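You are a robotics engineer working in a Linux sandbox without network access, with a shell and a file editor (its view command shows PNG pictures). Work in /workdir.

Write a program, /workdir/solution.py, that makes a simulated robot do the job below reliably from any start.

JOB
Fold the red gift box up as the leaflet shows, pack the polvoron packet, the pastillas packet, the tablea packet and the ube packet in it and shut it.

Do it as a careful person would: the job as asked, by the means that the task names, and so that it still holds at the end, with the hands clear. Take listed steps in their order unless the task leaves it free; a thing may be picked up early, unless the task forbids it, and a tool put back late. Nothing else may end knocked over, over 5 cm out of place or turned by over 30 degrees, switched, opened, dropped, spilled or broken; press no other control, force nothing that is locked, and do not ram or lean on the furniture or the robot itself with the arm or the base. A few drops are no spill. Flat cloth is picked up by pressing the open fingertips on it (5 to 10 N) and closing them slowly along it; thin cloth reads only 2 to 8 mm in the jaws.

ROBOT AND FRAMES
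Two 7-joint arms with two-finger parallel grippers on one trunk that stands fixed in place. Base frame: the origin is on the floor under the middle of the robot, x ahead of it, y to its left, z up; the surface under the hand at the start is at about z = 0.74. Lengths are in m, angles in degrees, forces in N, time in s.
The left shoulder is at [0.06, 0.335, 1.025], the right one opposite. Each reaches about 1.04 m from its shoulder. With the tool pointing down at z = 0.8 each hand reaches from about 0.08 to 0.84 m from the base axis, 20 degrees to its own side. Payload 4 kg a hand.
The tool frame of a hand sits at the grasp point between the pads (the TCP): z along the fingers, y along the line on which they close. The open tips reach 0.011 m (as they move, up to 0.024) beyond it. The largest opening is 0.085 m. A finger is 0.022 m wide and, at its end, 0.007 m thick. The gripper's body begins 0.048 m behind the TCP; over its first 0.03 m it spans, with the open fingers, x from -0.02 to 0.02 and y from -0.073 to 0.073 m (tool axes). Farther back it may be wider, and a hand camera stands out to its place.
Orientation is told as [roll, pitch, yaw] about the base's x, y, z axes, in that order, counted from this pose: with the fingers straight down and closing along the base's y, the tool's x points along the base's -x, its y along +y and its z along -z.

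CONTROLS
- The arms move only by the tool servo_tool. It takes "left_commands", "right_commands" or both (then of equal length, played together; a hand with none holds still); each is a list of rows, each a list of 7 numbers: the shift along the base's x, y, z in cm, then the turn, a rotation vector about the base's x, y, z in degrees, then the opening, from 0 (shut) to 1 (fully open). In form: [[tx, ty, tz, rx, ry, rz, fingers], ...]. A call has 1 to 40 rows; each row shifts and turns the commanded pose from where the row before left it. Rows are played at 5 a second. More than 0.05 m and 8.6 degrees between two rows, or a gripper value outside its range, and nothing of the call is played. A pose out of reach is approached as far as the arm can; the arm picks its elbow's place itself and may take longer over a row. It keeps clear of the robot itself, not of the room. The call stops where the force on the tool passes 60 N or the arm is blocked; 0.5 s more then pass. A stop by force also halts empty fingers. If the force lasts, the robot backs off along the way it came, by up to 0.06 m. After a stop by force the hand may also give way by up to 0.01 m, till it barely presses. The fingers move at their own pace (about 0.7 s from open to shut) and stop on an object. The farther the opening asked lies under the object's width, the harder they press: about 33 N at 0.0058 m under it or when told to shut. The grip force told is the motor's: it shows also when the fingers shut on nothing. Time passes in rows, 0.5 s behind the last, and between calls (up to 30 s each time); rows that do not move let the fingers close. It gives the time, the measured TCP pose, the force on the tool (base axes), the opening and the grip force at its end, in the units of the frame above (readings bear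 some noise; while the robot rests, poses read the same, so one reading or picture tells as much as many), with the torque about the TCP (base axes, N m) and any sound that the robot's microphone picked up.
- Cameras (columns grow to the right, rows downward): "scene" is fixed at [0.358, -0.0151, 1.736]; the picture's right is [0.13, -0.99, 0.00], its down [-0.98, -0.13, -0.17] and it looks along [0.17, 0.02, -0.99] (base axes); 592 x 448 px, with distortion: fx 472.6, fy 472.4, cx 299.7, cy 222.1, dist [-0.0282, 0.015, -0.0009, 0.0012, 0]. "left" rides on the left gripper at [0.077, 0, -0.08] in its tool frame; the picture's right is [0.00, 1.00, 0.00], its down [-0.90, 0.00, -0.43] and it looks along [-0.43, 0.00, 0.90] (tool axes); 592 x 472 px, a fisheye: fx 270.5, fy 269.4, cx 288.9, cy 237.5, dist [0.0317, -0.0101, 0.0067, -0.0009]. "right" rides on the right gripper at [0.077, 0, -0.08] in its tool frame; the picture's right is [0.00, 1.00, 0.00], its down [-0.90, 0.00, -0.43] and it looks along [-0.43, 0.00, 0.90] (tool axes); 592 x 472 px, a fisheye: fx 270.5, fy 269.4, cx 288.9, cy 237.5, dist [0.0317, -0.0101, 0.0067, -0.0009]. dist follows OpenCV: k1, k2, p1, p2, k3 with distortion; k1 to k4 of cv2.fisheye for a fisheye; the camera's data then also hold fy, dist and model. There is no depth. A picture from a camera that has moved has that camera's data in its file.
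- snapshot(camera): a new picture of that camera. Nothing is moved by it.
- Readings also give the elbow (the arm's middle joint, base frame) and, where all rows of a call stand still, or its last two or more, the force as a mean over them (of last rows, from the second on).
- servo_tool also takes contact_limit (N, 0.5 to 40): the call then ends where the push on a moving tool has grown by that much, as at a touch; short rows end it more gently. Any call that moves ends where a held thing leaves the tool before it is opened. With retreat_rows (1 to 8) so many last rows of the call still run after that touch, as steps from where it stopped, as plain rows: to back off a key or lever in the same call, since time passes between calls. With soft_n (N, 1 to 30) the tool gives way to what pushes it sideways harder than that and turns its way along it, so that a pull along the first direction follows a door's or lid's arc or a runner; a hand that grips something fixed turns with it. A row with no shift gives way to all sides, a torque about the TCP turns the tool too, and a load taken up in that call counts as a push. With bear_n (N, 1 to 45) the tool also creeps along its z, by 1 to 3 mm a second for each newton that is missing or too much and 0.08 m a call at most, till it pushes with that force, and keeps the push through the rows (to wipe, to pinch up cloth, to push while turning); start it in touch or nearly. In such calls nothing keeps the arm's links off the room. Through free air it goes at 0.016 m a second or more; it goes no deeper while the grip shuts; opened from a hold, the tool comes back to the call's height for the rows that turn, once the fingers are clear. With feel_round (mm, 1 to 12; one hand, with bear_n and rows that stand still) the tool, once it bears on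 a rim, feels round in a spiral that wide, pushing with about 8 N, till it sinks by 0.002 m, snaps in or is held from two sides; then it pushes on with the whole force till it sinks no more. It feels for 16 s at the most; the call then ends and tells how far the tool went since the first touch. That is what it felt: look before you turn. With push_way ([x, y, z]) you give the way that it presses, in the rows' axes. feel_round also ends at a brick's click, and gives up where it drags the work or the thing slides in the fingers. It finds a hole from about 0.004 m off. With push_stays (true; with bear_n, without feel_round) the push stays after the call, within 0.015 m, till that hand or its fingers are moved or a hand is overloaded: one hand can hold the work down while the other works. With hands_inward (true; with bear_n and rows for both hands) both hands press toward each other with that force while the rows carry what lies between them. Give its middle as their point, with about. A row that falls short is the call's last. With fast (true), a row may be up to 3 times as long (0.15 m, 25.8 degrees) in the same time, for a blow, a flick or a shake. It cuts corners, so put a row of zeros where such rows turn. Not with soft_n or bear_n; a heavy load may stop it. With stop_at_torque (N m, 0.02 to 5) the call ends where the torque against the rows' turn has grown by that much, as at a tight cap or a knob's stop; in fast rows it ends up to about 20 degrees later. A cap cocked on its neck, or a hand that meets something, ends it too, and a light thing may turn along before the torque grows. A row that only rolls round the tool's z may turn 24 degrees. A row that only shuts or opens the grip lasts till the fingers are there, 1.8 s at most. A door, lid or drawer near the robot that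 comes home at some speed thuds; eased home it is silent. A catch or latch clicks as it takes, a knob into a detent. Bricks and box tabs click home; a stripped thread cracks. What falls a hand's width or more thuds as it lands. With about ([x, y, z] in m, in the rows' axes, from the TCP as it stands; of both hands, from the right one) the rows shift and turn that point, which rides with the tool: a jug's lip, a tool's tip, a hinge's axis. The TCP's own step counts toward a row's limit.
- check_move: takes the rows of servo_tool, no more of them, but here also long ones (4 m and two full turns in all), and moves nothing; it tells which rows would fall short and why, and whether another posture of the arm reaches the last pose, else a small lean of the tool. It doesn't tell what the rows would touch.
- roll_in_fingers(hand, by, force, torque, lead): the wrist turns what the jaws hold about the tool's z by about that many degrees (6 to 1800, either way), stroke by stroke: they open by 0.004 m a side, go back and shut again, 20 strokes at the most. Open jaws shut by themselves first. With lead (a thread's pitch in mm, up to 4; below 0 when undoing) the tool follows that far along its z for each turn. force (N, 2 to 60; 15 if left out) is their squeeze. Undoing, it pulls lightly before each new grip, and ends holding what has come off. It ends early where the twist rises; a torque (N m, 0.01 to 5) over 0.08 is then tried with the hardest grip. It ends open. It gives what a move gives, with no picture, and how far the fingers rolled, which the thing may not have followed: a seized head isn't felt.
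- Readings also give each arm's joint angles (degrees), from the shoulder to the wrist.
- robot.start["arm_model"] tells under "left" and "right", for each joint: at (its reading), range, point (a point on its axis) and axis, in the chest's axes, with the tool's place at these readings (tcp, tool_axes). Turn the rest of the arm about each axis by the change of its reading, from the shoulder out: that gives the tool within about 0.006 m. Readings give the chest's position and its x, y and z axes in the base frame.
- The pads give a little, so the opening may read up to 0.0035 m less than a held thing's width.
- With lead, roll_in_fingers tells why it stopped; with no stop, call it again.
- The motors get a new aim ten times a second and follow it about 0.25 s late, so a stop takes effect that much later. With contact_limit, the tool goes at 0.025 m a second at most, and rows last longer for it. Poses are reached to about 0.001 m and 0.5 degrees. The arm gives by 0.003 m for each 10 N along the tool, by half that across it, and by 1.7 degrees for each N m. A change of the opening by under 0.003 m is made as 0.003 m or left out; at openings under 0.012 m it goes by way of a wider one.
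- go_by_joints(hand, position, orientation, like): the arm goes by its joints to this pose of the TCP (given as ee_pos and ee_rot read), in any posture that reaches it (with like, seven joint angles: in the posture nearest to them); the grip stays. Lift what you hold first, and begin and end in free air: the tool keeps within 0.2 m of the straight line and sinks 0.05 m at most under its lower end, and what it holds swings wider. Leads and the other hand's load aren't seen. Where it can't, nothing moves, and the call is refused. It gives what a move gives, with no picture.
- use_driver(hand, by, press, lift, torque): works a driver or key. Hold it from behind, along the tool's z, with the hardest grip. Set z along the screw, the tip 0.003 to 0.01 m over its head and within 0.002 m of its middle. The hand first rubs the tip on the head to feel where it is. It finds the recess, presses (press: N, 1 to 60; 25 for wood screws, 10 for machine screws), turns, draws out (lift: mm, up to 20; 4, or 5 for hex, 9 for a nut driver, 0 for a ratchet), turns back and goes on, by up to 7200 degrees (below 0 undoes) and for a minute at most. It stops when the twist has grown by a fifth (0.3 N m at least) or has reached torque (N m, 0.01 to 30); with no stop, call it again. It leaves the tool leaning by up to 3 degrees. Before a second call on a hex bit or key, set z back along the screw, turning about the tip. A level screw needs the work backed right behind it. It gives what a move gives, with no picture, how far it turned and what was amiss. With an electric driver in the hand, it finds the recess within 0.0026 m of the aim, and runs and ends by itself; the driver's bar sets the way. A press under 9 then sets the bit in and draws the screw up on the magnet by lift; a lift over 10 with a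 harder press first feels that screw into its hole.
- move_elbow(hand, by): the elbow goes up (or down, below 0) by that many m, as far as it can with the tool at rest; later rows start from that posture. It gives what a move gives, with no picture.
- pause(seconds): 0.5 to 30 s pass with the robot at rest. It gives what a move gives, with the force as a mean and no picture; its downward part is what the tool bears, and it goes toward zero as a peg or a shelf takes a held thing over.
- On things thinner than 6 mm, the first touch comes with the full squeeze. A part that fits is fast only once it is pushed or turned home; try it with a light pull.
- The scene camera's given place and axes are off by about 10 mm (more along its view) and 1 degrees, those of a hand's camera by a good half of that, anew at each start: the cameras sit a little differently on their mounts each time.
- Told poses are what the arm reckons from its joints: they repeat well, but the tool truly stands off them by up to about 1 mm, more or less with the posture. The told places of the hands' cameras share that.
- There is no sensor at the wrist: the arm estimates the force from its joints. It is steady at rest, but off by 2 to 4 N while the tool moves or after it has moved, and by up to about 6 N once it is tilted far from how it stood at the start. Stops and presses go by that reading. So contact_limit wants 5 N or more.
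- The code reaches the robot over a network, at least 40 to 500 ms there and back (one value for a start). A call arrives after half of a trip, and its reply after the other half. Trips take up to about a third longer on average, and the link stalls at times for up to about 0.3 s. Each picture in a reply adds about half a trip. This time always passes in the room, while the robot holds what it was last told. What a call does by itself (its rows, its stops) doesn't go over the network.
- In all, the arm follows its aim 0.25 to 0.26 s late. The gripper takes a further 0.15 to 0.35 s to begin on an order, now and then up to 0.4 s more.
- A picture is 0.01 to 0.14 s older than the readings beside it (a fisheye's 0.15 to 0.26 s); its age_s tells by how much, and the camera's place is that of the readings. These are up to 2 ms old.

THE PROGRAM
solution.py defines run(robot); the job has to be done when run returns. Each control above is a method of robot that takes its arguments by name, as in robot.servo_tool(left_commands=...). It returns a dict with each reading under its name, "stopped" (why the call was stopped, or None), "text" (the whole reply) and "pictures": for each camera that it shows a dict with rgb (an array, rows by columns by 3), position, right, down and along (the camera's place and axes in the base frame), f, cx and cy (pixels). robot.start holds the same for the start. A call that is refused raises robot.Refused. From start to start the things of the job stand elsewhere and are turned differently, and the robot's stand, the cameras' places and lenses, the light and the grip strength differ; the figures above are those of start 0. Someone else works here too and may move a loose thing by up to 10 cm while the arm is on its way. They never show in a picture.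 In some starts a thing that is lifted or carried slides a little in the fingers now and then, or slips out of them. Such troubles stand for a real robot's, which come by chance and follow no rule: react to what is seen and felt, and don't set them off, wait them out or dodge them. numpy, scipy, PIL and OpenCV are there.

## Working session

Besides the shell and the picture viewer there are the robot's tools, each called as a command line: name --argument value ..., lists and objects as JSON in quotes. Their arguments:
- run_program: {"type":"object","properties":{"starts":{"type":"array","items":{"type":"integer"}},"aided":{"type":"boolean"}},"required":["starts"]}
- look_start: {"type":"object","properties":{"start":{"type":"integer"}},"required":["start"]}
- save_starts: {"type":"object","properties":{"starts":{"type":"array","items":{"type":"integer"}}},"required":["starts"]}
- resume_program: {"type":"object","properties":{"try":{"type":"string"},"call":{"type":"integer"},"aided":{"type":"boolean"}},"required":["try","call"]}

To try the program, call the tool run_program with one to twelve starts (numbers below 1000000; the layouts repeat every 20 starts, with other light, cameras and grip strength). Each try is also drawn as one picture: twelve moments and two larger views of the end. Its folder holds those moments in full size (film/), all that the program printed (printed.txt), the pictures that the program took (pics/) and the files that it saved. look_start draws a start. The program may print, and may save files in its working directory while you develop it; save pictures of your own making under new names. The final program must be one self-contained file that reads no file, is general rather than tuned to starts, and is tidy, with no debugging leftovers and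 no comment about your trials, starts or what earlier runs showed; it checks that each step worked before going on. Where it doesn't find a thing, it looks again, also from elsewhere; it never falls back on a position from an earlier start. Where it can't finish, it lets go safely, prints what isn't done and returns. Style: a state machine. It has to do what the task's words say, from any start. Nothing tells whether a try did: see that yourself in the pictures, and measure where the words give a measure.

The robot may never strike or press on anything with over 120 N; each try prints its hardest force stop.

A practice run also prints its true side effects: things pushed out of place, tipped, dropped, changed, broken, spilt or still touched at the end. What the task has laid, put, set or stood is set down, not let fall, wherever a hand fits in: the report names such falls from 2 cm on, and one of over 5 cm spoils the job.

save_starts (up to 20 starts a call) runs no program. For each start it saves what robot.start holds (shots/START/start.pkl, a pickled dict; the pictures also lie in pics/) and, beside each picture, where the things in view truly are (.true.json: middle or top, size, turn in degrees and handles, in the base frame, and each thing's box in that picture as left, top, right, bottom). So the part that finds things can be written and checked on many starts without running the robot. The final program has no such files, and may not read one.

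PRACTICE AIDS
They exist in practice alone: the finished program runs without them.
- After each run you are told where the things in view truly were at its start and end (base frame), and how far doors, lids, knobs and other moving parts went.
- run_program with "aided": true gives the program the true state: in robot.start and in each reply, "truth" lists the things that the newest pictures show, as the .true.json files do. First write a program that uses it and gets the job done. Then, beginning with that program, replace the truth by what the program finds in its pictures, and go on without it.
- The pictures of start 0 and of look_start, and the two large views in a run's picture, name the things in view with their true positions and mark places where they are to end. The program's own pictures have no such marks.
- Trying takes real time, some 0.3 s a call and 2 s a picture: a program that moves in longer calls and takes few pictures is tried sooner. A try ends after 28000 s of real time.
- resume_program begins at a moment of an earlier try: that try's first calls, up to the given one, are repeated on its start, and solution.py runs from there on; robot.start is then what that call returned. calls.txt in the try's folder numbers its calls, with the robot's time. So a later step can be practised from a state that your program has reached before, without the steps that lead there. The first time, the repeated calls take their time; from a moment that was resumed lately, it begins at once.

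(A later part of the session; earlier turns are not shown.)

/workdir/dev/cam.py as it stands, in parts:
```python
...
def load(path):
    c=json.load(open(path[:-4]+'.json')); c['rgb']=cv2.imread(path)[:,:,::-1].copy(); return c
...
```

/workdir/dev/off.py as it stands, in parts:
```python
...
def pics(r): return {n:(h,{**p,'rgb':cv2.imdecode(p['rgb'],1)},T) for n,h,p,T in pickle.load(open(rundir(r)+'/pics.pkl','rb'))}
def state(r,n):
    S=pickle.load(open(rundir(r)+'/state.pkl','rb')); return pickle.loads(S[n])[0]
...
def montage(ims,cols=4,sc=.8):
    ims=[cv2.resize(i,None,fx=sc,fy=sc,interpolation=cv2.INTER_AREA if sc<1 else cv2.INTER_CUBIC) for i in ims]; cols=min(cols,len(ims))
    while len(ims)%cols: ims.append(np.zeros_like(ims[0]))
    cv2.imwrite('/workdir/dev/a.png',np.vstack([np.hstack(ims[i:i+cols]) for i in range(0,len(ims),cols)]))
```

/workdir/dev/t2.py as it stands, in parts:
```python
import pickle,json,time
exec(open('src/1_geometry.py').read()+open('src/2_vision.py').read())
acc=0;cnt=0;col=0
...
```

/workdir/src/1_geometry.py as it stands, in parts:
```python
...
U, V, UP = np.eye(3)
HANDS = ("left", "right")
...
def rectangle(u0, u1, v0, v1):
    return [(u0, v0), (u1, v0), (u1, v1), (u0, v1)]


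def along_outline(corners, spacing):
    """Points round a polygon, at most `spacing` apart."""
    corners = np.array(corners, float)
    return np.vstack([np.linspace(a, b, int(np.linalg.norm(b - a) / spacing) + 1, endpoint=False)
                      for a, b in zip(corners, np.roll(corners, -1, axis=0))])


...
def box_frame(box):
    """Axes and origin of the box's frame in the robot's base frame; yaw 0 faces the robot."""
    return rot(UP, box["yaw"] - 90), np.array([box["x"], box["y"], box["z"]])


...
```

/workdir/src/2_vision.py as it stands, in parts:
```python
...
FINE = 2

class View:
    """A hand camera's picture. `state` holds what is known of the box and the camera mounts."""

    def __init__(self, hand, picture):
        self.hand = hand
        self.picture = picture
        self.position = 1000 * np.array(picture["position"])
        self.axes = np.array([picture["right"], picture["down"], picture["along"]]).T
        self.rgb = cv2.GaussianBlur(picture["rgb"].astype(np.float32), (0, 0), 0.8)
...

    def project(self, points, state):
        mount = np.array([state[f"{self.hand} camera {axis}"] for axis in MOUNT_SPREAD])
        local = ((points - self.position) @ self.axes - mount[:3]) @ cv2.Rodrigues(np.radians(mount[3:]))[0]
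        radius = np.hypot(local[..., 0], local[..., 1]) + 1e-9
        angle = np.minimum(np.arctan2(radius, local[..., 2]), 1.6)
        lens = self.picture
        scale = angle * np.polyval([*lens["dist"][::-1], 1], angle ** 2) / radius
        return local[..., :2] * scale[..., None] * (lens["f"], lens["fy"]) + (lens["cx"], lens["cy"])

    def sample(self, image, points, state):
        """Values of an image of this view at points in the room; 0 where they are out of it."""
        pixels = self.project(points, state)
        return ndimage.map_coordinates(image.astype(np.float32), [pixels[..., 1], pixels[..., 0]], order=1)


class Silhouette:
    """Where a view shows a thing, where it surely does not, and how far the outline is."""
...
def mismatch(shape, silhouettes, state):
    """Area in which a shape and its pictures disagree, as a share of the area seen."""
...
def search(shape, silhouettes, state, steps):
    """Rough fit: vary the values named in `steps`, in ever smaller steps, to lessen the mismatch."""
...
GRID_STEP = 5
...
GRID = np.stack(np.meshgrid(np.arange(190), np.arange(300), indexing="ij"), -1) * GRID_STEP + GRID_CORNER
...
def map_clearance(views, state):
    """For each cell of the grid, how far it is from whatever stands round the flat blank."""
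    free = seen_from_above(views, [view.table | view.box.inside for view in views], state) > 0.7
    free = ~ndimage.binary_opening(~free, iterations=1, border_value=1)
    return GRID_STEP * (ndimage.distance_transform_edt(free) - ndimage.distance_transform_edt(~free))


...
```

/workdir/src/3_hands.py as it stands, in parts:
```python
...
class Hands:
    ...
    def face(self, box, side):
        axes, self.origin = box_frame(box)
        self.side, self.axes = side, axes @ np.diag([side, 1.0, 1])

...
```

```bash
cd /workdir && cat runs/042_start1/log.txt | cut -c1-190 | head -150
```

```text
== 119 sides (491 4 -0.3)  F 61 B 66 Lid -17 LFE 86 LBE 82 RFE 92 RBE 81
120 check every row is in reach
121 check every row is in reach
122 take_front:609  L(-40 -98 100) F(-0 3 -0) w50 j139,-21,-21,72 box(-1 -1 0) F 60 LBE 80 LFE 84 RBE 81 RFE 84 
123 take_front:610  L(-40 -84 45) F(-1 1 -2) w50 j138,-15,-32,69 box(-1 -1 0) B 64 
124 take_front:611  L(-40 -84 45) F(-1 1 -2) w3 j138,-15,-32,68 box(-1 -1 0)  
125 hold_front_upright:694  L(-40 -59 52) F(-0 -1 1) w3 j111,-11,22,72 box(0 -1 -1) F 90 
126 take_ears:715  R(93 2 112) F(0 0 3) w40 j123,-89,-30,53 box(0 0 0)  
127 take_ears:716  R(95 3 51) F(1 0 3) w40 j124,-70,-33,33 box(0 0 0)  
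128 take_ears:717  R(91 3 51) F(0 -2 4) w3 j124,-72,-33,34 box(0 0 0) RBE 89 RFE 89 
129 take_ears:719  R(89 1 42) F(1 0 14) w3 j111,-118,-30,89 box(-1 -1 0) B 80 RBE 90 RFE 90 
130 take_ears:721  R(90 -1 34) F(-0 -0 5) w3 j111,-117,-30,88 box(-1 -1 0) tilt1 B 89 F 91 
131 leave_front:617  L(-60 -59 137) F(0 1 -0) w50 j109,-11,36,72 box(0 -2 -1)  
132 fold_side:759  R(-97 -2 36) F(-1 1 2) w3 j117,-111,-12,84 box(-2 -3 0) tilt10 RR 2 RW 8 
133 fold_side:760  L(263 -0 126) F(1 0 -1) w0 j102,24,50,167 box(-2 -3 -1) tilt10  
134 fold_side:761  L(223 1 43) F(0 1 -2) w0 j105,42,42,155 box(-2 -3 0) tilt10  
135 fold_side:762  R(-90 -3 33) F(-2 1 4) w3 j111,-118,-29,89 box(-0 -3 -1) LI 8 LR 8 LW 14 RW 1 
136 fold_side:764  L(137 2 103) F(1 1 -1) w76 j104,41,44,131 box(-0 -3 0) LBE 90 LFE 90 LI 5 LR 6 LW 89 
137 fold_side:764  L(84 1 74) F(2 1 3) w56 j97,45,50,117 box(-0 -3 0) LI 8 LR 94 
138 fold_side:764  L(81 2 31) F(-1 -1 1) w31 j94,49,53,112 box(1 -3 0) LI 61 LR 99 
139 fold_side:766  L(84 2 32) F(-1 -1 2) w26 j95,49,52,112 box(3 -3 -1) LI 74 LR 90 RBE 88 RFE 88 
140 fold_side:766  L(86 2 33) F(-1 0 2) w20 j95,49,52,112 box(1 -3 0) LI 92 LR 78 
141 fold_side:766  L(88 1 33) F(-1 -1 -1) w16 j95,49,53,112 box(-0 -3 0) LI 102 RBE 90 RFE 90 stopped in row 3 (left hand): the held thing left the tool; the commanded pose is now the measur
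142 fold_side:766  L(87 1 33) F(-0 -1 -1) w16 j95,49,52,112 box(-1 -3 0)  
143 fold_side:766  L(89 -0 34) F(-0 -1 -1) w12 j96,49,52,112 box(-0 -3 -1)  
144 fold_side:766  L(90 0 34) F(-1 -1 -1) w10 j96,49,52,112 box(1 -3 -1) LI 100 LR 80 heard: click, click
145 fold_side:768  L(90 0 34) F(-0 -1 -1) w9 j96,49,52,112 box(-0 -3 -1)  
146 fold_side:770  L(89 0 115) F(-0 1 0) w0 j92,42,62,117 box(-0 -2 -1)  
147 fold_side:772  L(89 0 95) F(2 1 0) w0 j93,44,59,116 box(-0 -2 -1)  
148 fold_side:773  L(88 0 91) F(3 -2 19) w0 j93,44,58,116 box(-0 -2 -1) LI 92 LR 87 
149 fold_side:774  L(99 -10 150) F(1 0 -0) w0 j92,39,64,119 box(-0 -2 -1)  
150 let_go:741  R(-111 -18 123) F(-1 1 1) w40 j112,-130,-39,102 box(-0 -2 -1) RBE 81 RFE 84 
151 unwind:499  R(111 -19 310) F(-1 -1 2) w40 j92,-151,-66,125 box(0 -2 -1) Lid -14 
152 unwind:502  R(225 -20 309) F(-2 -1 2) w40 j93,-8,67,84 box(0 -2 -1)  
153 views_from:913  L(-207 -1 179) F(-0 1 -2) w85 j104,-4,46,91 R(207 -0 179) F(-1 -0 2) w85 j104,-6,46,93 box(0 -2 -1)  
fit wrong 0.029
== 155 sides (489 2 -1.4) err(0.4 -1.7 -0.4) Lid -13/-14 RFE 92/84 RBE 82/81
156 check every row is in reach
157 check every row is in reach
158 take_wall:732  L(-90 -23 114) F(-0 1 0) w40 j103,48,51,108 box(-2 -0 0)  
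159 take_wall:733  L(-89 -16 64) F(-0 1 0) w40 j105,54,46,103 box(-2 -0 0)  
160 take_wall:734  L(-89 -16 65) F(0 1 -0) w10 j105,54,46,103 box(0 -0 0)  
161 fold_side:759  L(-102 -16 68) F(-3 1 -2) w10 j111,55,33,107 box(-2 -0 0) tilt11  
162 fold_side:760  R(264 0 126) F(-1 -2 2) w0 j105,30,49,159 box(-2 1 0) tilt11  
163 fold_side:761  R(222 -0 43) F(0 -2 3) w0 j109,41,37,153 box(-2 1 0) tilt11  
164 fold_side:762  L(-89 -16 65) F(-2 0 0) w10 j105,54,46,103 box(0 1 0) tilt1 RI 7 RR 8 RW 14 
165 fold_side:764  R(135 -0 103) F(0 -0 2) w75 j106,40,41,128 box(0 -0 0) RBE 90 RI 6 RR 6 RW 90 
166 fold_side:764  R(82 -0 74) F(0 -1 3) w56 j98,44,48,115 box(0 -0 0) RFE 90 RI 9 RR 91 
167 fold_side:764  R(81 -1 31) F(0 1 3) w28 j95,48,51,110 box(-1 -0 0) RI 65 RR 96 
168 fold_side:766  R(83 -0 32) F(-0 -0 3) w25 j95,48,51,110 box(0 -0 0) RI 76 RR 88 
169 fold_side:766  R(85 -0 32) F(1 -1 2) w20 j95,48,51,110 box(0 -0 0) RI 100 RR 73 stopped in row 3 (right hand): the held thing left the tool; the commanded pose is now the measured one
170 fold_side:766  R(85 -0 32) F(0 -1 1) w20 j95,48,51,110 box(0 -0 0)  stopped in row 1 (right hand): the held thing left the tool; the commanded pose is now the measured one
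171 fold_side:766  R(85 -0 32) F(0 -2 1) w20 j95,48,51,110 box(0 -0 0)  
172 fold_side:766  R(87 0 33) F(0 -1 1) w16 j96,47,51,110 box(0 -0 0)  
173 fold_side:766  R(89 0 34) F(0 -1 2) w12 j96,47,51,111 box(0 -0 0) RI 108 RR 70 
174 fold_side:766  R(91 0 34) F(-0 -1 1) w9 j96,47,51,111 box(0 -0 0)  
175 fold_side:768  R(91 1 34) F(1 -1 2) w9 j96,48,51,111 box(0 1 0) RR 71 
176 fold_side:770  R(89 0 114) F(0 -1 1) w0 j92,41,60,116 box(0 -0 0) RI 104 RR 76 
177 fold_side:772  R(89 -0 96) F(-1 -0 1) w0 j93,42,59,115 box(0 -0 0)  
178 fold_side:773  R(88 1 90) F(1 -3 18) w0 j93,42,58,114 box(0 -0 0) RI 94 RR 87 heard: click, click
179 fold_side:774  R(100 -10 150) F(-1 -0 0) w0 j92,37,64,118 box(0 -0 0)  
180 let_go:741  L(-110 -30 156) F(-0 1 -1) w40 j104,44,54,112 box(0 -0 0)  
181 views_from:913  L(-207 0 179) F(-1 2 -2) w85 j104,-3,46,91 R(207 1 179) F(0 -1 2) w85 j104,-6,46,92 box(0 -0 -1)  
fit wrong 0.034
== 183 sides (491 0 -1.6) err(1.7 -1.7 -0.6) Lid -13/-14
== 183 pack (491 0 -1.6) err(1.7 -1.7 -0.6) Lid -13/-14
== 183 flaps (491 0 -1.6) err(1.7 -1.7 -0.6) Lid -13/-14
184 check every row is in reach
185 check every row is in reach
186 take_wall:732  L(-89 -24 113) F(-0 0 -0) w40 j103,48,52,108 box(-2 -2 1)  
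187 take_wall:733  L(-90 -16 64) F(0 1 0) w40 j105,54,45,104 box(-2 -2 1)  
188 take_wall:734  L(-90 -16 65) F(0 0 0) w10 j105,54,45,104 box(0 -3 -0)  
189 crease_tuck:786  R(128 102 241) F(-0 -1 3) w46 j79,-17,61,85 box(0 -3 -0)  
190 crease_tuck:787  R(76 95 213) F(-1 0 3) w46 j82,-17,53,85 box(0 -3 -0)  
191 crease_tuck:788  R(76 94 214) F(-2 -0 3) w3 j82,-17,53,85 box(0 -3 -0)  
192 crease_tuck:790  R(76 56 203) F(-0 -1 5) w3 j120,16,-3,116 box(-1 -2 -0) T 61 
193 crease_tuck:792  R(137 33 226) F(1 1 3) w40 j123,17,5,116 box(-1 -2 -0)  
194 crease_wing:809  R(164 116 96) F(-3 1 0) w33 j41,-2,95,98 box(-1 -2 -0)  
195 crease_wing:810  R(72 67 108) F(-1 -3 3) w8 j90,-5,40,93 box(-1 -1 1) RWg 172 
196 crease_wing:812  R(171 60 110) F(-2 -1 3) w32 j79,-2,63,96 box(-1 -2 -0) RWg 91 
197 let_go:741  L(-111 -30 154) F(1 -0 -1) w40 j104,44,54,113 box(-1 -2 -0)  
198 views_from:913  L(-208 1 179) F(-0 2 -2) w85 j104,-3,46,91 R(208 -0 178) F(0 -2 2) w85 j103,6,46,82 box(-1 -2 -2)  
fit wrong 0.026
== 200 flaps (491 -1 -2.0) err(1.6 -2.1 0.0) Lid -15/-15 T 59/61 RWg 90/91
201 check every row is in reach
202 check every row is in reach
203 take_wall:732  R(-89 -22 113) F(0 -0 2) w40 j104,53,54,100 box(2 -2 -0)  
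204 take_wall:733  R(-90 -16 64) F(0 -1 2) w40 j105,60,50,94 box(2 -2 -0)  
205 take_wall:734  R(-90 -16 64) F(-1 0 2) w10 j105,60,50,95 box(0 -2 -0)  
206 crease_wing:809  L(163 117 93) F(-3 2 -3) w32 j26,-10,107,100 box(0 -2 -0)  
207 crease_wing:810  L(71 68 109) F(1 1 -2) w8 j85,-15,47,100 box(0 -1 -0) LWg 172 Lid -16 
208 crease_wing:812  L(170 60 111) F(-1 3 -2) w32 j73,-11,70,101 box(0 -2 -0) LWg 92 
209 let_go:741  R(-111 -31 155) F(0 -1 2) w40 j104,49,58,104 box(0 -2 -0)  
210 views_from:913  L(-208 -1 179) F(-0 1 -1) w85 j104,-4,46,91 R(207 -1 178) F(1 -1 2) w85 j104,5,46,83 box(-0 -2 -2)  
fit wrong 0.025
== 212 flaps (491 -2 -2.1) err(1.8 -1.2 -0.1) Lid -16/-16 T 59/61 LWg 82/92 RWg 89/91
== 212 shut (491 -2 -2.1) err(1.8 -1.2 -0.1) Lid -16/-16 T 59/61 LWg 82/92 RWg 89/91
213 check every row is in reach
214 check every row is in reach
215 shut_lid:843  L(-167 1 135) F(1 4 -1) w60 j96,-9,51,117 box(-1 -2 0)  
216 press:512  L(-106 -0 118) F(2 2 -3) w60 j98,-9,42,119 box(-1 -2 0)  
217 press:513  L(-107 1 83) F(3 1 -3) w60 j96,-7,43,121 box(-1 -2 0)  
218 press:515  L(-107 1 78) F(1 4 11) w60 j95,-7,44,122 box(-1 -2 0)  
219 press:518  L(-107 1 78) F(1 3 18) w60 j95,-7,44,122 box(-1 -2 0) LI 90 LR 89 
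220 press:518  L(-107 1 78) F(2 2 16) w60 j95,-7,44,122 box(-1 -2 0)  
221 shut_lid:847  R(-19 59 259) F(0 -0 -1) w85 j34,23,103,43 box(-1 -2 0) T 57 
222 shut_lid:848  R(-21 60 178) F(-1 0 2) w85 j47,25,90,42 box(-1 -2 0)  
223 shut_lid:849  R(-21 -23 165) F(-1 1 1) w57 j63,21,83,35 box(-1 -2 0) B 91 Lid 36 
224 shut_lid:851  R(-22 -32 118) F(0 -2 4) w48 j99,48,45,1 box(-1 -2 0) Lid 55 T 111 stopped in row 20 (right hand): the held thing left the tool; the commanded pose is now the measured one
225 shut_lid:851  R(-20 -33 95) F(0 1 5) w52 j96,43,46,8 box(-0 4 0) F 89 Lid 76 T 100 
226 shut_lid:852  R(-20 -44 75) F(2 -0 7) w81 j88,34,54,19 box(-1 3 0) Lid 91 T 88 
227 shut_lid:853  R(-20 -45 153) F(-1 -0 0) w80 j83,29,64,24 box(-1 3 0)  
228 shut_lid:854  L(-156 -1 140) F(2 3 -3) w60 j97,-9,49,117 box(-1 3 0)  
229 views_from:913  L(-206 -1 189) F(-1 1 -2) w85 j103,-3,47,90 R(207 -0 178) F(-1 -2 2) w84 j104,14,47,75 box(-1 3 -2)  
fit wrong 0.013
== 231 shut (495 -3 -2.1) err(0.8 -1.9 -0.1) Lid 84/91 T 89/88 LWg 82/92 RWg 89/91
232 check every row is in reach
233 check every row is in reach
234 shut_lid:843  L(-168 1 134) F(2 3 -3) w60 j96,-9,51,117 box(-2 -1 0)  
235 press:512  L(-107 -0 118) F(1 3 -2) w60 j98,-9,42,119 box(-2 -1 0)  
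236 press:513  L(-107 -1 84) F(1 3 -2) w60 j95,-7,44,121 box(-2 -1 0)  
237 press:515  L(-106 -0 78) F(1 4 12) w60 j94,-7,44,121 box(-2 -1 0)  
238 press:518  L(-106 -0 78) F(1 3 17) w60 j94,-7,45,121 box(-2 -1 0)  
239 press:518  L(-106 -0 78) F(1 3 17) w60 j94,-7,45,122 box(-2 -1 0)  
240 shut_lid:847  R(-19 -63 174) F(-1 1 1) w84 j75,25,76,27 box(-2 -1 0)  
241 shut_lid:848  R(-21 -63 94) F(0 0 -0) w84 j80,29,66,25 box(-2 -1 0)  
242 shut_lid:849  R(-20 -22 165) F(-1 -1 1) w56 j62,24,85,33 box(-2 -1 0)  
243 shut_lid:851  R(-21 -33 95) F(0 -0 1) w52 j95,45,48,7 box(-2 -1 0)  
244 shut_lid:852  R(-21 -44 75) F(-1 1 6) w81 j87,37,56,18 box(-2 -1 0)  
245 shut_lid:853  R(-21 -45 153) F(0 -0 1) w80 j82,32,66,22 box(-1 -1 0)  
246 shut_lid:854  L(-157 -1 129) F(2 2 -3) w60 j96,-8,50,117 box(-1 -1 0)  
247 views_from:913  L(-207 -0 178) F(0 2 -3) w85 j103,-2,46,89 R(207 1 179) F(1 -3 3) w84 j102,19,49,70 box(-1 -1 -2)  
fit wrong 0.012
== 249 shut (495 -3 -2.3) err(0.8 -0.8 -0.3) Lid 85/91 T 89/88 LWg 82/92 RWg 60/91
250 check every row is in reach
251 check every row is in reach
252 shut_lid:843  L(-167 0 135) F(-0 3 -3) w60 j95,-9,52,117 box(-1 -1 0)  
253 press:512  L(-106 0 118) F(1 4 -3) w60 j97,-9,43,119 box(-1 -1 0)  
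254 press:513  L(-108 -0 84) F(1 3 -3) w60 j95,-7,44,121 box(-1 -1 0)  
255 press:515  L(-108 0 78) F(0 3 9) w60 j94,-7,45,121 box(-1 -1 0)  
256 press:518  L(-108 0 78) F(1 5 18) w60 j94,-7,45,122 box(-1 -1 0)  
257 press:518  L(-108 0 78) F(0 3 16) w60 j94,-7,45,122 box(-1 -1 0)  
258 shut_lid:847  R(-20 -64 174) F(0 -0 0) w84 j75,28,77,25 box(-1 -1 0)  
259 shut_lid:848  R(-20 -63 92) F(-0 -1 -1) w84 j80,31,67,23 box(-1 -1 0)  
260 shut_lid:849  R(-20 -22 164) F(-1 2 -1) w56 j62,27,85,31 box(-1 -1 0)  
261 shut_lid:851  R(-20 -34 94) F(0 1 2) w52 j95,49,50,4 box(-1 -1 0) LI 89 
262 shut_lid:852  R(-20 -44 75) F(2 -0 6) w81 j87,40,57,15 box(-1 -1 0)  
263 shut_lid:853  R(-20 -45 152) F(1 1 1) w80 j82,35,67,20 box(-1 -1 0)  
264 shut_lid:854  L(-158 -1 129) F(0 3 -4) w60 j95,-8,50,117 box(-1 -1 0)  
265 views_from:913  L(-208 -1 178) F(-0 1 -2) w85 j103,-2,46,90 R(207 1 177) F(0 -1 2) w83 j102,24,49,66 box(-1 -1 -2)  
```

```bash
cd /workdir && ls shots/1 shots/1/pics; python3 - <<'E'
import json,glob
for f in glob.glob('shots/1/pics/*scene*.true.json')+glob.glob('shots/1/*scene*.true.json'):
    for t in json.load(open(f)) if isinstance(json.load(open(f)),list) else json.load(open(f))['things']:
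        if 'packet' in t['name'] or 'inside' in t['name'] or 'leaflet' in t['name'] or t['name']=='red gift box': print(t)
E
python3 - <<'E'
exec(open('/workdir/dev/off.py').read())
P=pics('042'); print(list(P))
montage([P[n][1]['rgb'][:,:,::-1] for n in (182,183,230,231)],2,1.3)
E
```

```text
shots/1:
pics
start.pkl

shots/1/pics:
000_left.json
000_left.png
000_left.true.json
000_right.json
000_right.png
000_right.true.json
000_scene.json
000_scene.png
000_scene.true.json
{'name': 'red gift box', 'centre': [0.476, 0.006, 0.741], 'size': [0.186, 0.118, 0.003], 'yaw': -93.0, 'tilt': 0, 'foot_top_z': [0.74, 0.743], 'box': [259, 191, 345, 276]}
{'name': 'polvoron packet', 'centre': [0.434, 0.3, 0.751], 'size': [0.062, 0.04, 0.022], 'yaw': -98.0, 'tilt': 0, 'foot_top_z': [0.74, 0.762], 'box': [196, 152, 224, 181]}
{'name': 'red gift box inside', 'top': [0.48, 0.006, 0.743], 'size': [0.142, 0.091], 'yaw': -93.0}
{'name': 'pastillas packet', 'centre': [0.599, 0.321, 0.75], 'size': [0.06, 0.036, 0.02], 'yaw': -95.0, 'tilt': 0, 'foot_top_z': [0.74, 0.76], 'box': [244, 109, 262, 129]}
{'name': 'tablea packet', 'centre': [0.449, -0.297, 0.752], 'size': [0.052, 0.036, 0.024], 'yaw': -86.0, 'tilt': 0, 'foot_top_z': [0.74, 0.764], 'box': [373, 314, 402, 341]}
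{'name': 'ube packet', 'centre': [0.56, -0.273, 0.749], 'size': [0.064, 0.032, 0.018], 'yaw': -115.0, 'tilt': 0, 'foot_top_z': [0.74, 0.758], 'box': [401, 283, 418, 301]}
[154, 155, 182, 183, 199, 200, 211, 212, 230, 231, 248, 249, 266, 267]
```

View /workdir/dev/a.png

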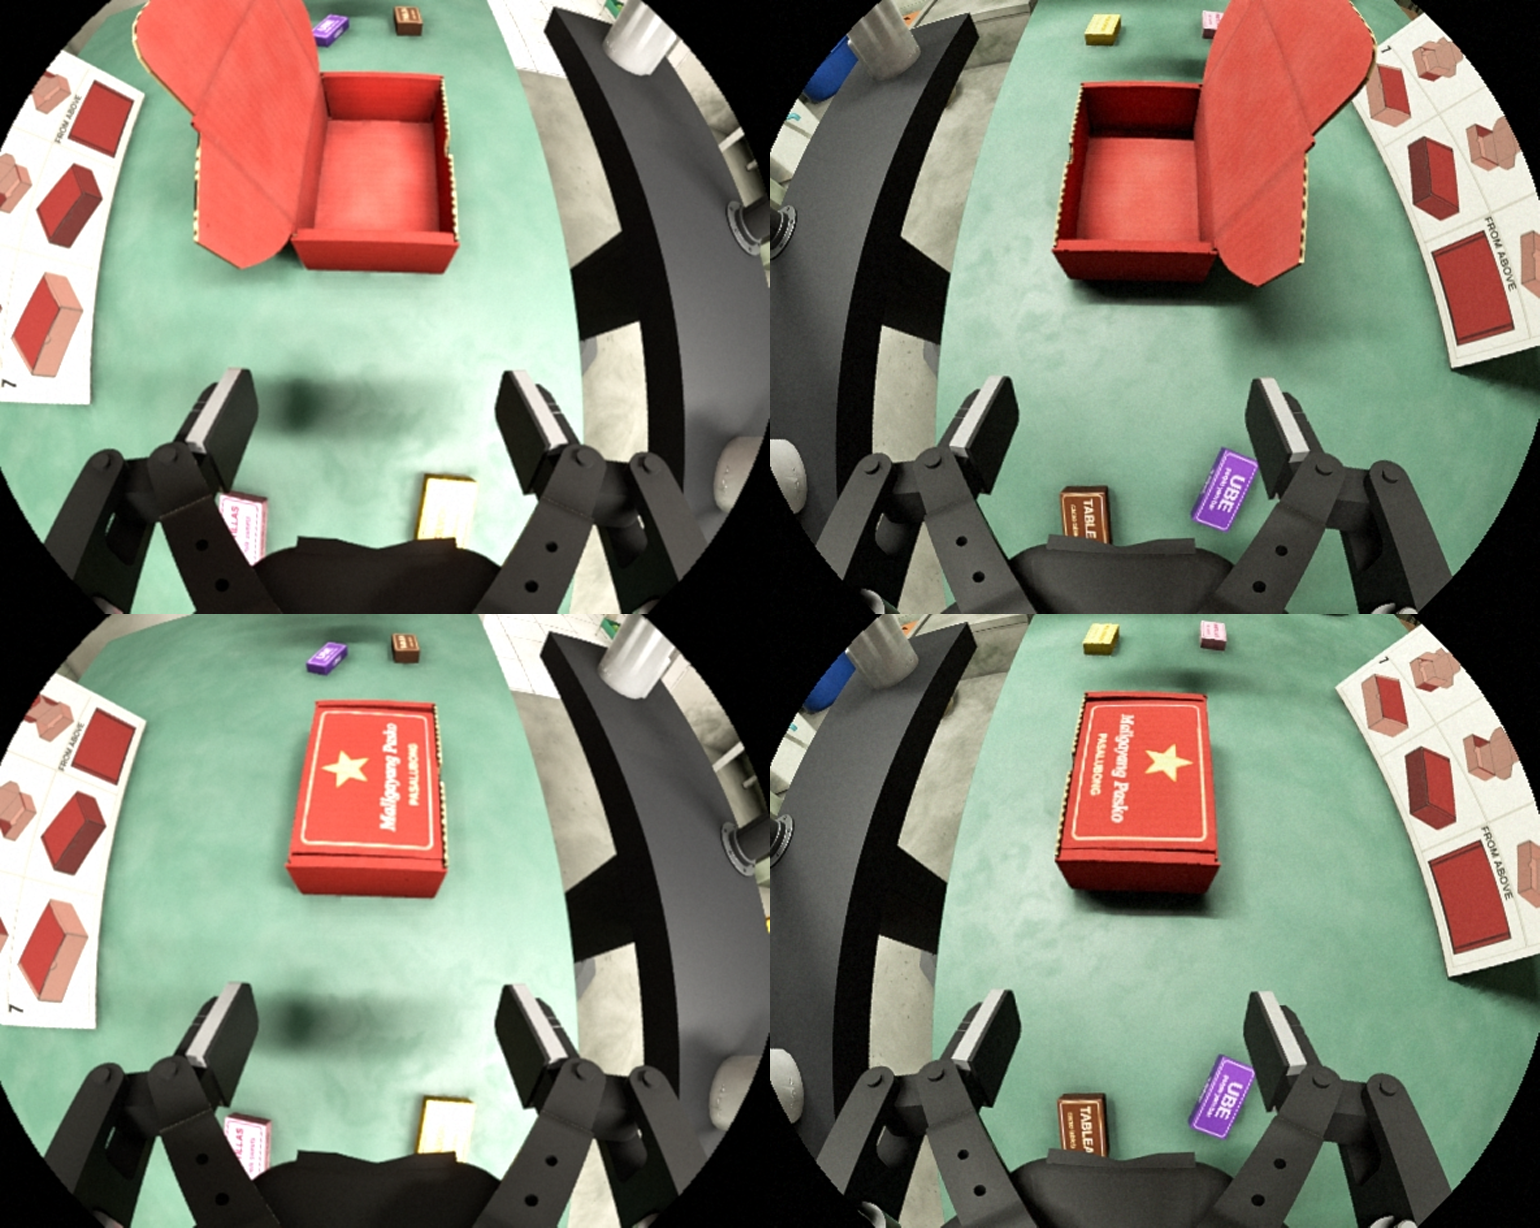

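```bash
cd /workdir && cat > dev/t5.py <<'E'
exec(open('/workdir/dev/off.py').read())
import json
rows=[]
for s in range(20):
    st=pickle.load(open(f'/workdir/shots/{s}/start.pkl','rb'))
    row=[]
    for name in ('polvoron','pastillas','tablea','ube'):
        h='left' if name[0]=='p' else 'right'
        T=json.load(open(f'/workdir/shots/{s}/pics/000_{h}.true.json')); T=T if isinstance(T,list) else T['things']
        t=[t for t in T if t['name'].startswith(name)]
        im=np.zeros((84,84,3),np.uint8)
        if t and 'box' in t[0]:
            b=t[0]['box']; c=((b[0]+b[2])//2,(b[1]+b[3])//2)
            im=cv2.getRectSubPix(st['pictures'][h]['rgb'][:,:,::-1].copy(),(84,84),c)
        row.append(im)
    rows.append(np.vstack(row))
cv2.imwrite('/workdir/dev/a.png',cv2.resize(np.vstack([np.hstack(rows[:10]),np.hstack(rows[10:])]),None,fx=1.7,fy=1.7))
E
python3 dev/t5.py
```

```text
(no output)
```

View /workdir/dev/a.png

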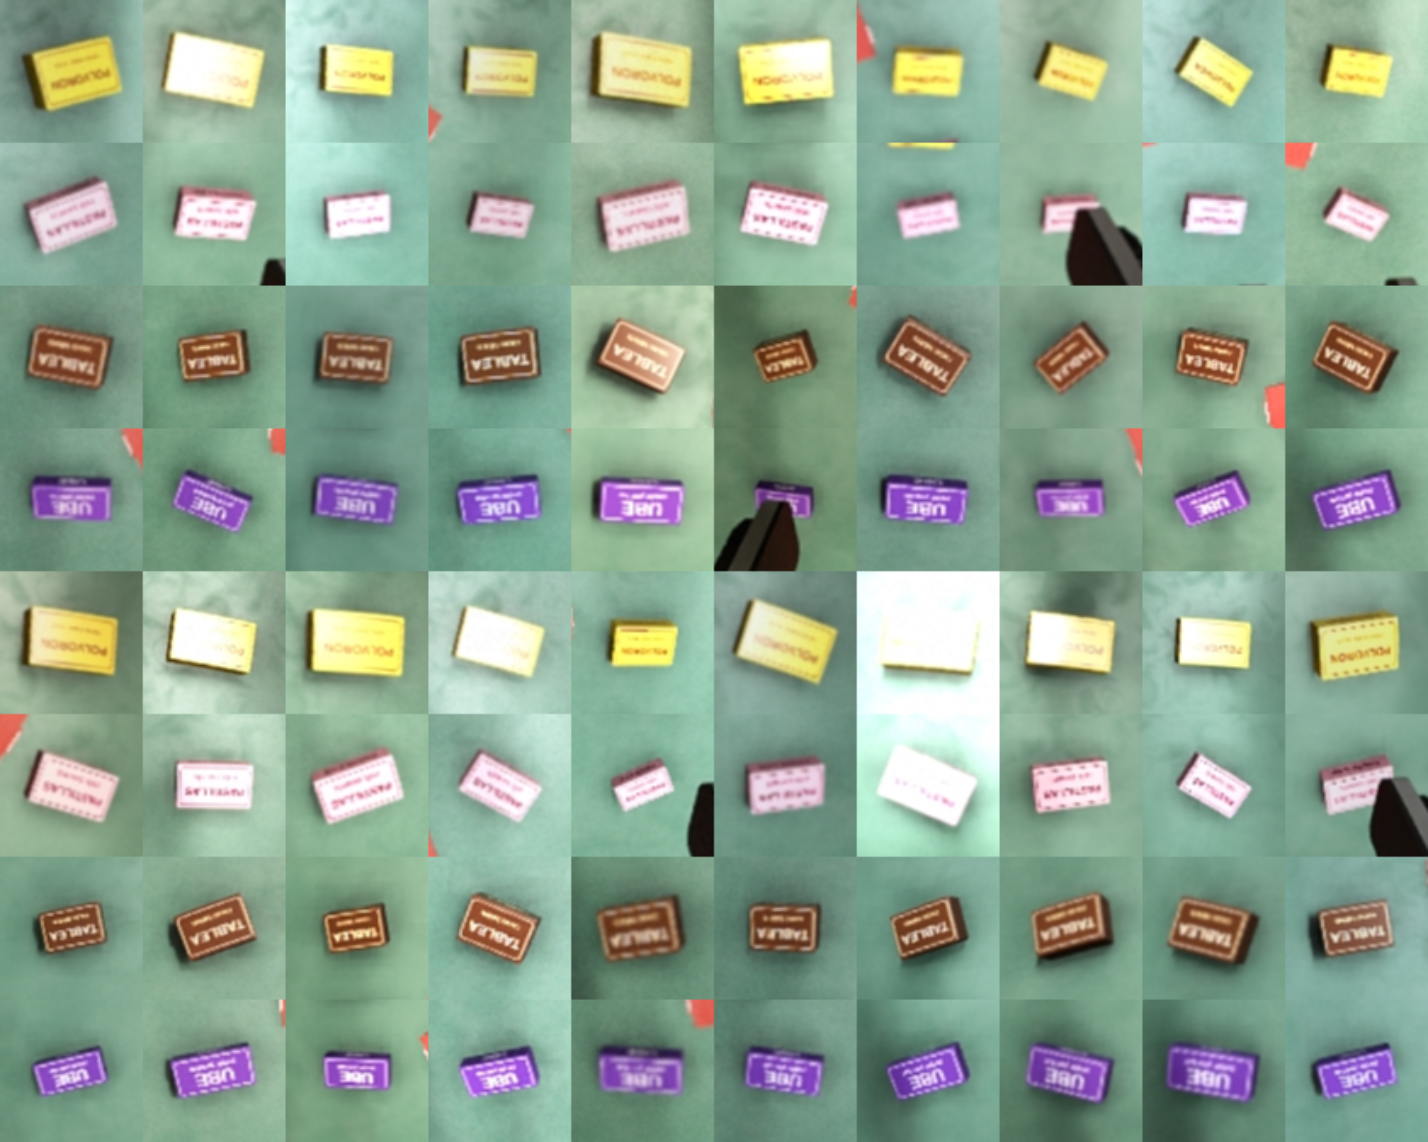

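```bash
cd /workdir && cat > dev/t6.py <<'E'
exec(open('/workdir/dev/off.py').read())
import json
import matplotlib; matplotlib.use('Agg')
E
cat > dev/t6.py <<'E'
exec(open('/workdir/dev/off.py').read())
import json
plot=np.zeros((2,700,700,3),np.uint8)
cols={'polvoron':(0,255,255),'pastillas':(200,180,255),'tablea':(30,90,160),'ube':(255,60,150),'card':(0,0,255),'table':(0,200,0)}
rng=np.random.default_rng(0)
def put(k,rgb,c):
    r,g,b=rgb.T; R=(r-g)/(r+g+20); B=(b-g)/(b+g+20)
    for i in rng.choice(len(R),60): cv2.circle(plot[k],(int(200+R[i]*700),int(330-B[i]*480)),1,c,-1)
for s in range(20):
    st=pickle.load(open(f'/workdir/shots/{s}/start.pkl','rb'))
    for h in HANDS:
        v=View(h,st['pictures'][h]); tab=np.median(v.rgb[v.table],axis=0)
        if s<6: print(tab/tab[1],tab[1])
        gain=np.array([0.72,1,0.83])*tab[1]/tab
        T=json.load(open(f'/workdir/shots/{s}/pics/000_{h}.true.json')); T=T if isinstance(T,list) else T['things']
        for k,im in enumerate((v.rgb,v.rgb*gain)):
            put(k,im[cv2.erode(v.table.astype(np.uint8),np.ones((7,7)))>0],cols['table'])
            m=cv2.erode(v.box.inside.astype(np.uint8),np.ones((7,7)))>0
            if m.any(): put(k,im[m],cols['card'])
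            for t in T:
                n=t['name'].split()[0]
                if n in cols and 'box' in t and (n[0]=='p')==(h=='left'):
                    b=t['box']; m=np.zeros(v.table.shape,np.uint8); m[max(b[1],0):b[3],max(b[0],0):b[2]]=1; m&=~v.table&~v.dark; m=cv2.erode(m,np.ones((3,3)))>0
                    if m.sum()>100: put(k,im[m],cols[n])
for p in plot:
    for x in np.arange(-.2,.7,.1): cv2.line(p,(int(200+x*700),0),(int(200+x*700),699),(60,60,60)); cv2.putText(p,'%.1f'%x,(int(200+x*700),690),0,.4,(255,255,255))
    for y in np.arange(-.7,.7,.1): cv2.line(p,(0,int(330-y*480)),(699,int(330-y*480)),(60,60,60)); cv2.putText(p,'%.1f'%y,(0,int(330-y*480)),0,.4,(255,255,255))
cv2.imwrite('/workdir/dev/a.png',np.hstack(plot))
E
python3 dev/t6.py
```

```text
[0.76 1.   0.89] 163.98232
[0.75 1.   0.85] 143.31067
[0.78 1.   0.84] 178.8254
[0.73 1.   0.81] 151.5112
[0.71 1.   0.89] 186.61368
[0.7  1.   0.87] 137.22736
[0.73 1.   0.84] 155.47112
[0.69 1.   0.86] 152.4354
[0.77 1.   0.82] 158.45465
[0.77 1.   0.79] 174.79239
[0.78 1.   0.85] 197.23601
[0.76 1.   0.76] 140.38643
```

View /workdir/dev/a.png

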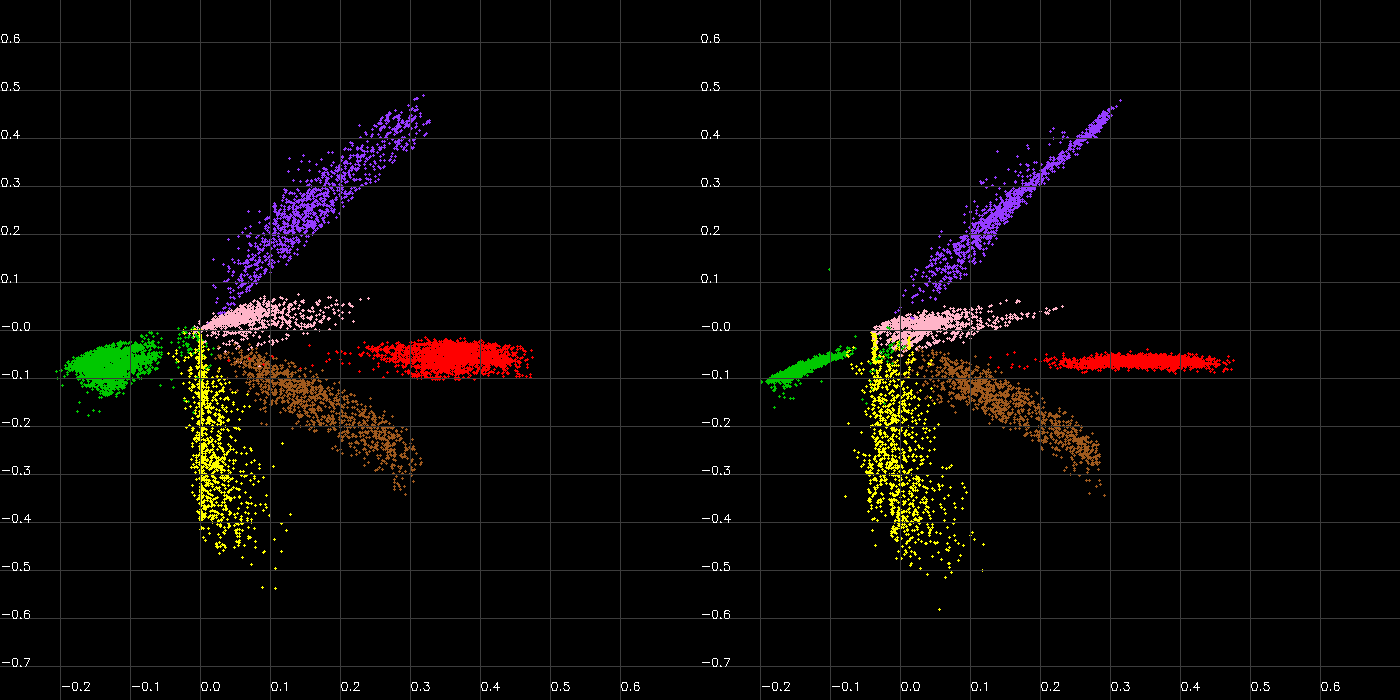

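```bash
cd /workdir && python3 - <<'E'
s=open('src/2_vision.py').read()
a=s.index('class View:'); b=s.index('    def project(self')
s=s[:a]+'''# Pale and deep shades of each thing, as (redness, blueness).
SHADES = {"table": [(-0.08, -0.05), (-0.15, -0.08)],
          "card": [(0.24, -0.05), (0.4, -0.06), (0.55, -0.06)],
          "polvoron": [(0.01, -0.14), (0.02, -0.35)],
          "pastillas": [(0.02, 0.01), (0.12, 0.03)],
          "tablea": [(0.1, -0.11), (0.25, -0.23)],
          "ube": [(0.07, 0.13), (0.2, 0.3)]}


class View:
    """A hand camera's picture. `state` holds what is known of the box and the camera mounts."""

    def __init__(self, hand, picture):
        self.hand = hand
        self.picture = picture
        self.position = 1000 * np.array(picture["position"])
        self.axes = np.array([picture["right"], picture["down"], picture["along"]]).T
        rgb = cv2.GaussianBlur(picture["rgb"].astype(np.float32), (0, 0), 0.8)
        red, green, blue = cv2.split(rgb)
        redness, blueness = (red - green) / (red + green + 20), (blue - green) / (blue + green + 20)
        gaps = [np.min([np.hypot(redness - r, blueness - b) for r, b in shades], axis=0) for shades in SHADES.values()]
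        nearest = np.argmin(gaps, axis=0)
        self.dark = (rgb.max(axis=2) < 100) & (np.ptp(rgb, axis=2) < 14)
        self.colours = {name: (nearest == index) & ~self.dark for index, name in enumerate(SHADES)}
        self.box = self.find_card((red - green - 7) / (red + green + 10))

    def find_card(self, redness):
        """The red card; small red patches and dark places tell nothing about it."""
        fine = cv2.resize(redness, None, fx=FINE, fy=FINE, interpolation=cv2.INTER_CUBIC)
        red = cv2.morphologyEx((fine > 0.1).astype(np.uint8), cv2.MORPH_OPEN, np.ones((3, 3)))
        patches = cv2.findContours(red, cv2.RETR_EXTERNAL, cv2.CHAIN_APPROX_NONE)[0]
        areas = [cv2.contourArea(patch) for patch in patches]
        card = np.zeros_like(red)
        cv2.drawContours(card, [p for p, area in zip(patches, areas) if area > max(areas) / 4], -1, 1, -1)
        return Silhouette(self, card, self.dark | (redness > 0.1))

    def patches(self, colour):
        """A mask for each solid patch of a colour, with the print on it filled in."""
        mask = cv2.morphologyEx(self.colours[colour].astype(np.uint8), cv2.MORPH_OPEN, np.ones((3, 3)))
        mask = cv2.morphologyEx(mask, cv2.MORPH_CLOSE, np.ones((5, 5)))
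        for outline in cv2.findContours(mask, cv2.RETR_EXTERNAL, cv2.CHAIN_APPROX_SIMPLE)[0]:
            if cv2.contourArea(outline) > 250:
                yield cv2.fillConvexPoly(np.zeros_like(mask), cv2.convexHull(outline), 1)

'''+s[b:]
s=s.replace("view.table | view.box.inside",'view.colours["table"] | view.box.inside')
s+='''# Length, width and height of each packet, in the order in which they are packed.
PACKETS = {"polvoron": (62, 40, 22), "pastillas": (60, 36, 20), "tablea": (52, 36, 24), "ube": (64, 32, 18)}
CUBE_FACES = [np.insert(along_outline(rectangle(-0.5, 0.5, -0.5, 0.5), 0.2), axis, level, axis=1) + UP / 2
              for axis in range(3) for level in (-0.5, 0.5)]


def packet_shape(state, rough=False):
    """The faces of a packet, in the base frame; its length lies along the u of its own frame."""
    axes, origin = box_frame(state)
    return [(face[::6] if rough else face) * state["size"] @ axes.T + origin for face in CUBE_FACES]


def find_packet(views, box, name):
    """Place, turn and size as it lies of a packet near the box, or None if no view shows it well."""
    length, width, height = PACKETS[name]
    cells = np.dstack([GRID, np.full(GRID.shape[:2], box["z"] + 0.7 * height)])
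    best, least = None, 0.25
    for view in views:
        for patch in view.patches(name):
            footprint = GRID[view.sample(patch, cells, box) > 0.5]
            if not 0.4 < len(footprint) * GRID_STEP ** 2 / (length * width) < 2.6:
                continue
            x, y = footprint.mean(axis=0)
            if abs(x - box["x"]) > 330 or abs(y - box["y"]) > 600:
                continue
            seen = [Silhouette(view, cv2.resize(patch, None, fx=FINE, fy=FINE), view.dark)]
            for size, doubt in (((length, width, height), 0), ((length, height, width), 0.05)):
                fit = min(({**box, "x": x, "y": y, "yaw": yaw, "size": size} for yaw in range(-90, 90, 15)),
                          key=lambda guess: mismatch(packet_shape, seen, guess))
                fit = search(packet_shape, seen, fit, {"x": 4, "y": 4, "yaw": 8})
                wrong = mismatch(packet_shape, seen, fit) + doubt
                if wrong < least:
                    best, least = fit, wrong
    return best


'''
open('src/2_vision.py','w').write(s)
E
cat > dev/t7.py <<'E'
exec(open('/workdir/dev/off.py').read())
print(CUBE_FACES[0][:8], len(CUBE_FACES[0]))
P=pics('039'); box=state('039',17)['box']
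for n in list(P)[:12]+[37,38,72,73,152,153]:
    v=View(*P[n][:2]); T=P[n][2]; out=''
    t0=time.time()
    for name in PACKETS:
        f=find_packet([v],box,name); t=T.get(name+' packet')
        if f and t: out+=' %s(%.1f %.1f %.0f)%s'%(name[:3],f['x']-t['centre'][0]*1000,f['y']-t['centre'][1]*1000,(f['yaw']-t['yaw'])%180-90,'' if f['size']==PACKETS[name] else 'SIDE')
    print(n,v.hand,out,'%.1fs'%(time.time()-t0), '%.3f'%mismatch(box_shape,[v.box],box))
E
python3 dev/t7.py
```

```text
[[-0.5  -0.5   0.  ]
 [-0.5  -0.33  0.  ]
 [-0.5  -0.17  0.  ]
 [-0.5   0.    0.  ]
 [-0.5   0.17  0.  ]
 [-0.5   0.33  0.  ]
 [-0.5   0.5   0.  ]
 [-0.5   0.5   0.17]] 24
4 left  pol(2.6 -0.4 4) pas(2.1 1.0 1) 0.4s 0.013
5 right  pas(-338.6 -474.6 58) tab(-2.5 -3.0 -4) ube(0.3 -2.1 -1) 0.3s 0.011
7 left  pol(1.0 -0.9 -1) pas(-321.9 -277.1 19) tab(-233.0 253.8 -53) ube(-1.2 -5.0 2) 0.4s 0.011
8 right  pol(1.8 -4.3 -2) pas(-318.1 -348.5 5) tab(-2.0 -2.8 4) ube(0.1 -4.0 0) 0.5s 0.015
10 left  pol(-205.8 110.8 8) pas(2.9 6.8 -3) 0.3s 0.009
11 right  pol(-153.5 -243.5 9) pas(-354.0 -430.2 -24) tab(-1.4 -4.9 -4) ube(0.1 -2.6 -1) 0.4s 0.010
13 left  pol(1.1 0.7 0) pas(1.0 1.6 0) 0.2s 0.011
14 right  pas(-380.9 -527.0 -70) tab(-1.4 -2.9 -1) ube(-1.0 -1.2 -1) 0.3s 0.009
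16 left  pol(2.2 -2.4 -1) pas(0.6 2.3 2) tab(0.1 -1.1 -5) ube(0.6 -4.2 2) 0.4s 0.013
17 right  pol(1.3 2.1 0) pas(-4.1 -549.7 36)SIDE tab(-1.7 -3.0 0) ube(-0.3 -2.9 -1) 0.3s 0.013
20 left  pol(0.2 -0.5 1) pas(2.4 3.0 -10) tab(4.8 -5.2 11) ube(5.3 -5.8 4) 0.2s 0.049
21 right  pol(0.8 0.6 -1) pas(-330.8 -289.4 -70) tab(-3.2 -8.0 -4) ube(0.6 -1.4 -1) 0.4s 0.033
37 left  pol(2.6 -1.9 1) pas(8.8 -92.0 -32) tab(1.7 3.1 -4) ube(-0.6 -4.8 6) 0.4s 0.112
38 right  pol(1.5 0.6 1) pas(-0.5 -545.6 31)SIDE tab(-2.2 -3.2 -2) ube(-0.5 -2.7 0) 0.4s 0.066
72 left  pol(0.1 -0.3 -3) pas(-443.5 -108.2 37) tab(-0.3 -8.6 -3) ube(0.0 -7.1 2) 0.4s 0.399
73 right  pol(1.8 -0.9 1) pas(-343.2 -477.6 -85) tab(-2.3 -3.3 -3) ube(-6.4 0.7 -1)SIDE 0.4s 0.466
152 left  pol(2.4 -0.9 0) pas(-197.0 -91.6 27)SIDE tab(-43.5 594.7 -9) ube(-0.3 -5.9 1) 0.4s 0.915
153 right  pol(2.1 0.5 0) pas(-345.4 -480.2 -6) tab(-1.8 -2.5 0) 0.5s 0.580
```

```bash
cd /workdir && cat > dev/t8.py <<'E'
exec(open('/workdir/dev/off.py').read())
P=pics('039'); box=state('039',17)['box']
cols={'polvoron':(0,255,255),'pastillas':(200,180,255),'tablea':(30,90,160),'ube':(255,60,150),'card':(0,0,255),'table':(0,200,0)}
ims=[];lab=[]
for n in (4,5,7,8,13,14):
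    v=View(*P[n][:2]); T=P[n][2]
    L=np.zeros_like(v.picture['rgb'])
    for k,c in cols.items(): L[v.colours[k]]=c
    for name in PACKETS:
        if (name[0]=='p')!=(v.hand=='left'): continue
        t=T[name+' packet']; c=v.project(np.array(t['centre'])*1000,box)
        ims.append(cv2.getRectSubPix(v.picture['rgb'][:,:,::-1].copy(),(90,90),tuple(c))); lab.append(cv2.getRectSubPix(L,(90,90),tuple(np.round(c)+.5)))
montage(ims[:6]+lab[:6]+ims[6:]+lab[6:],6,2.6)
E
python3 dev/t8.py
```

```text
(no output)
```

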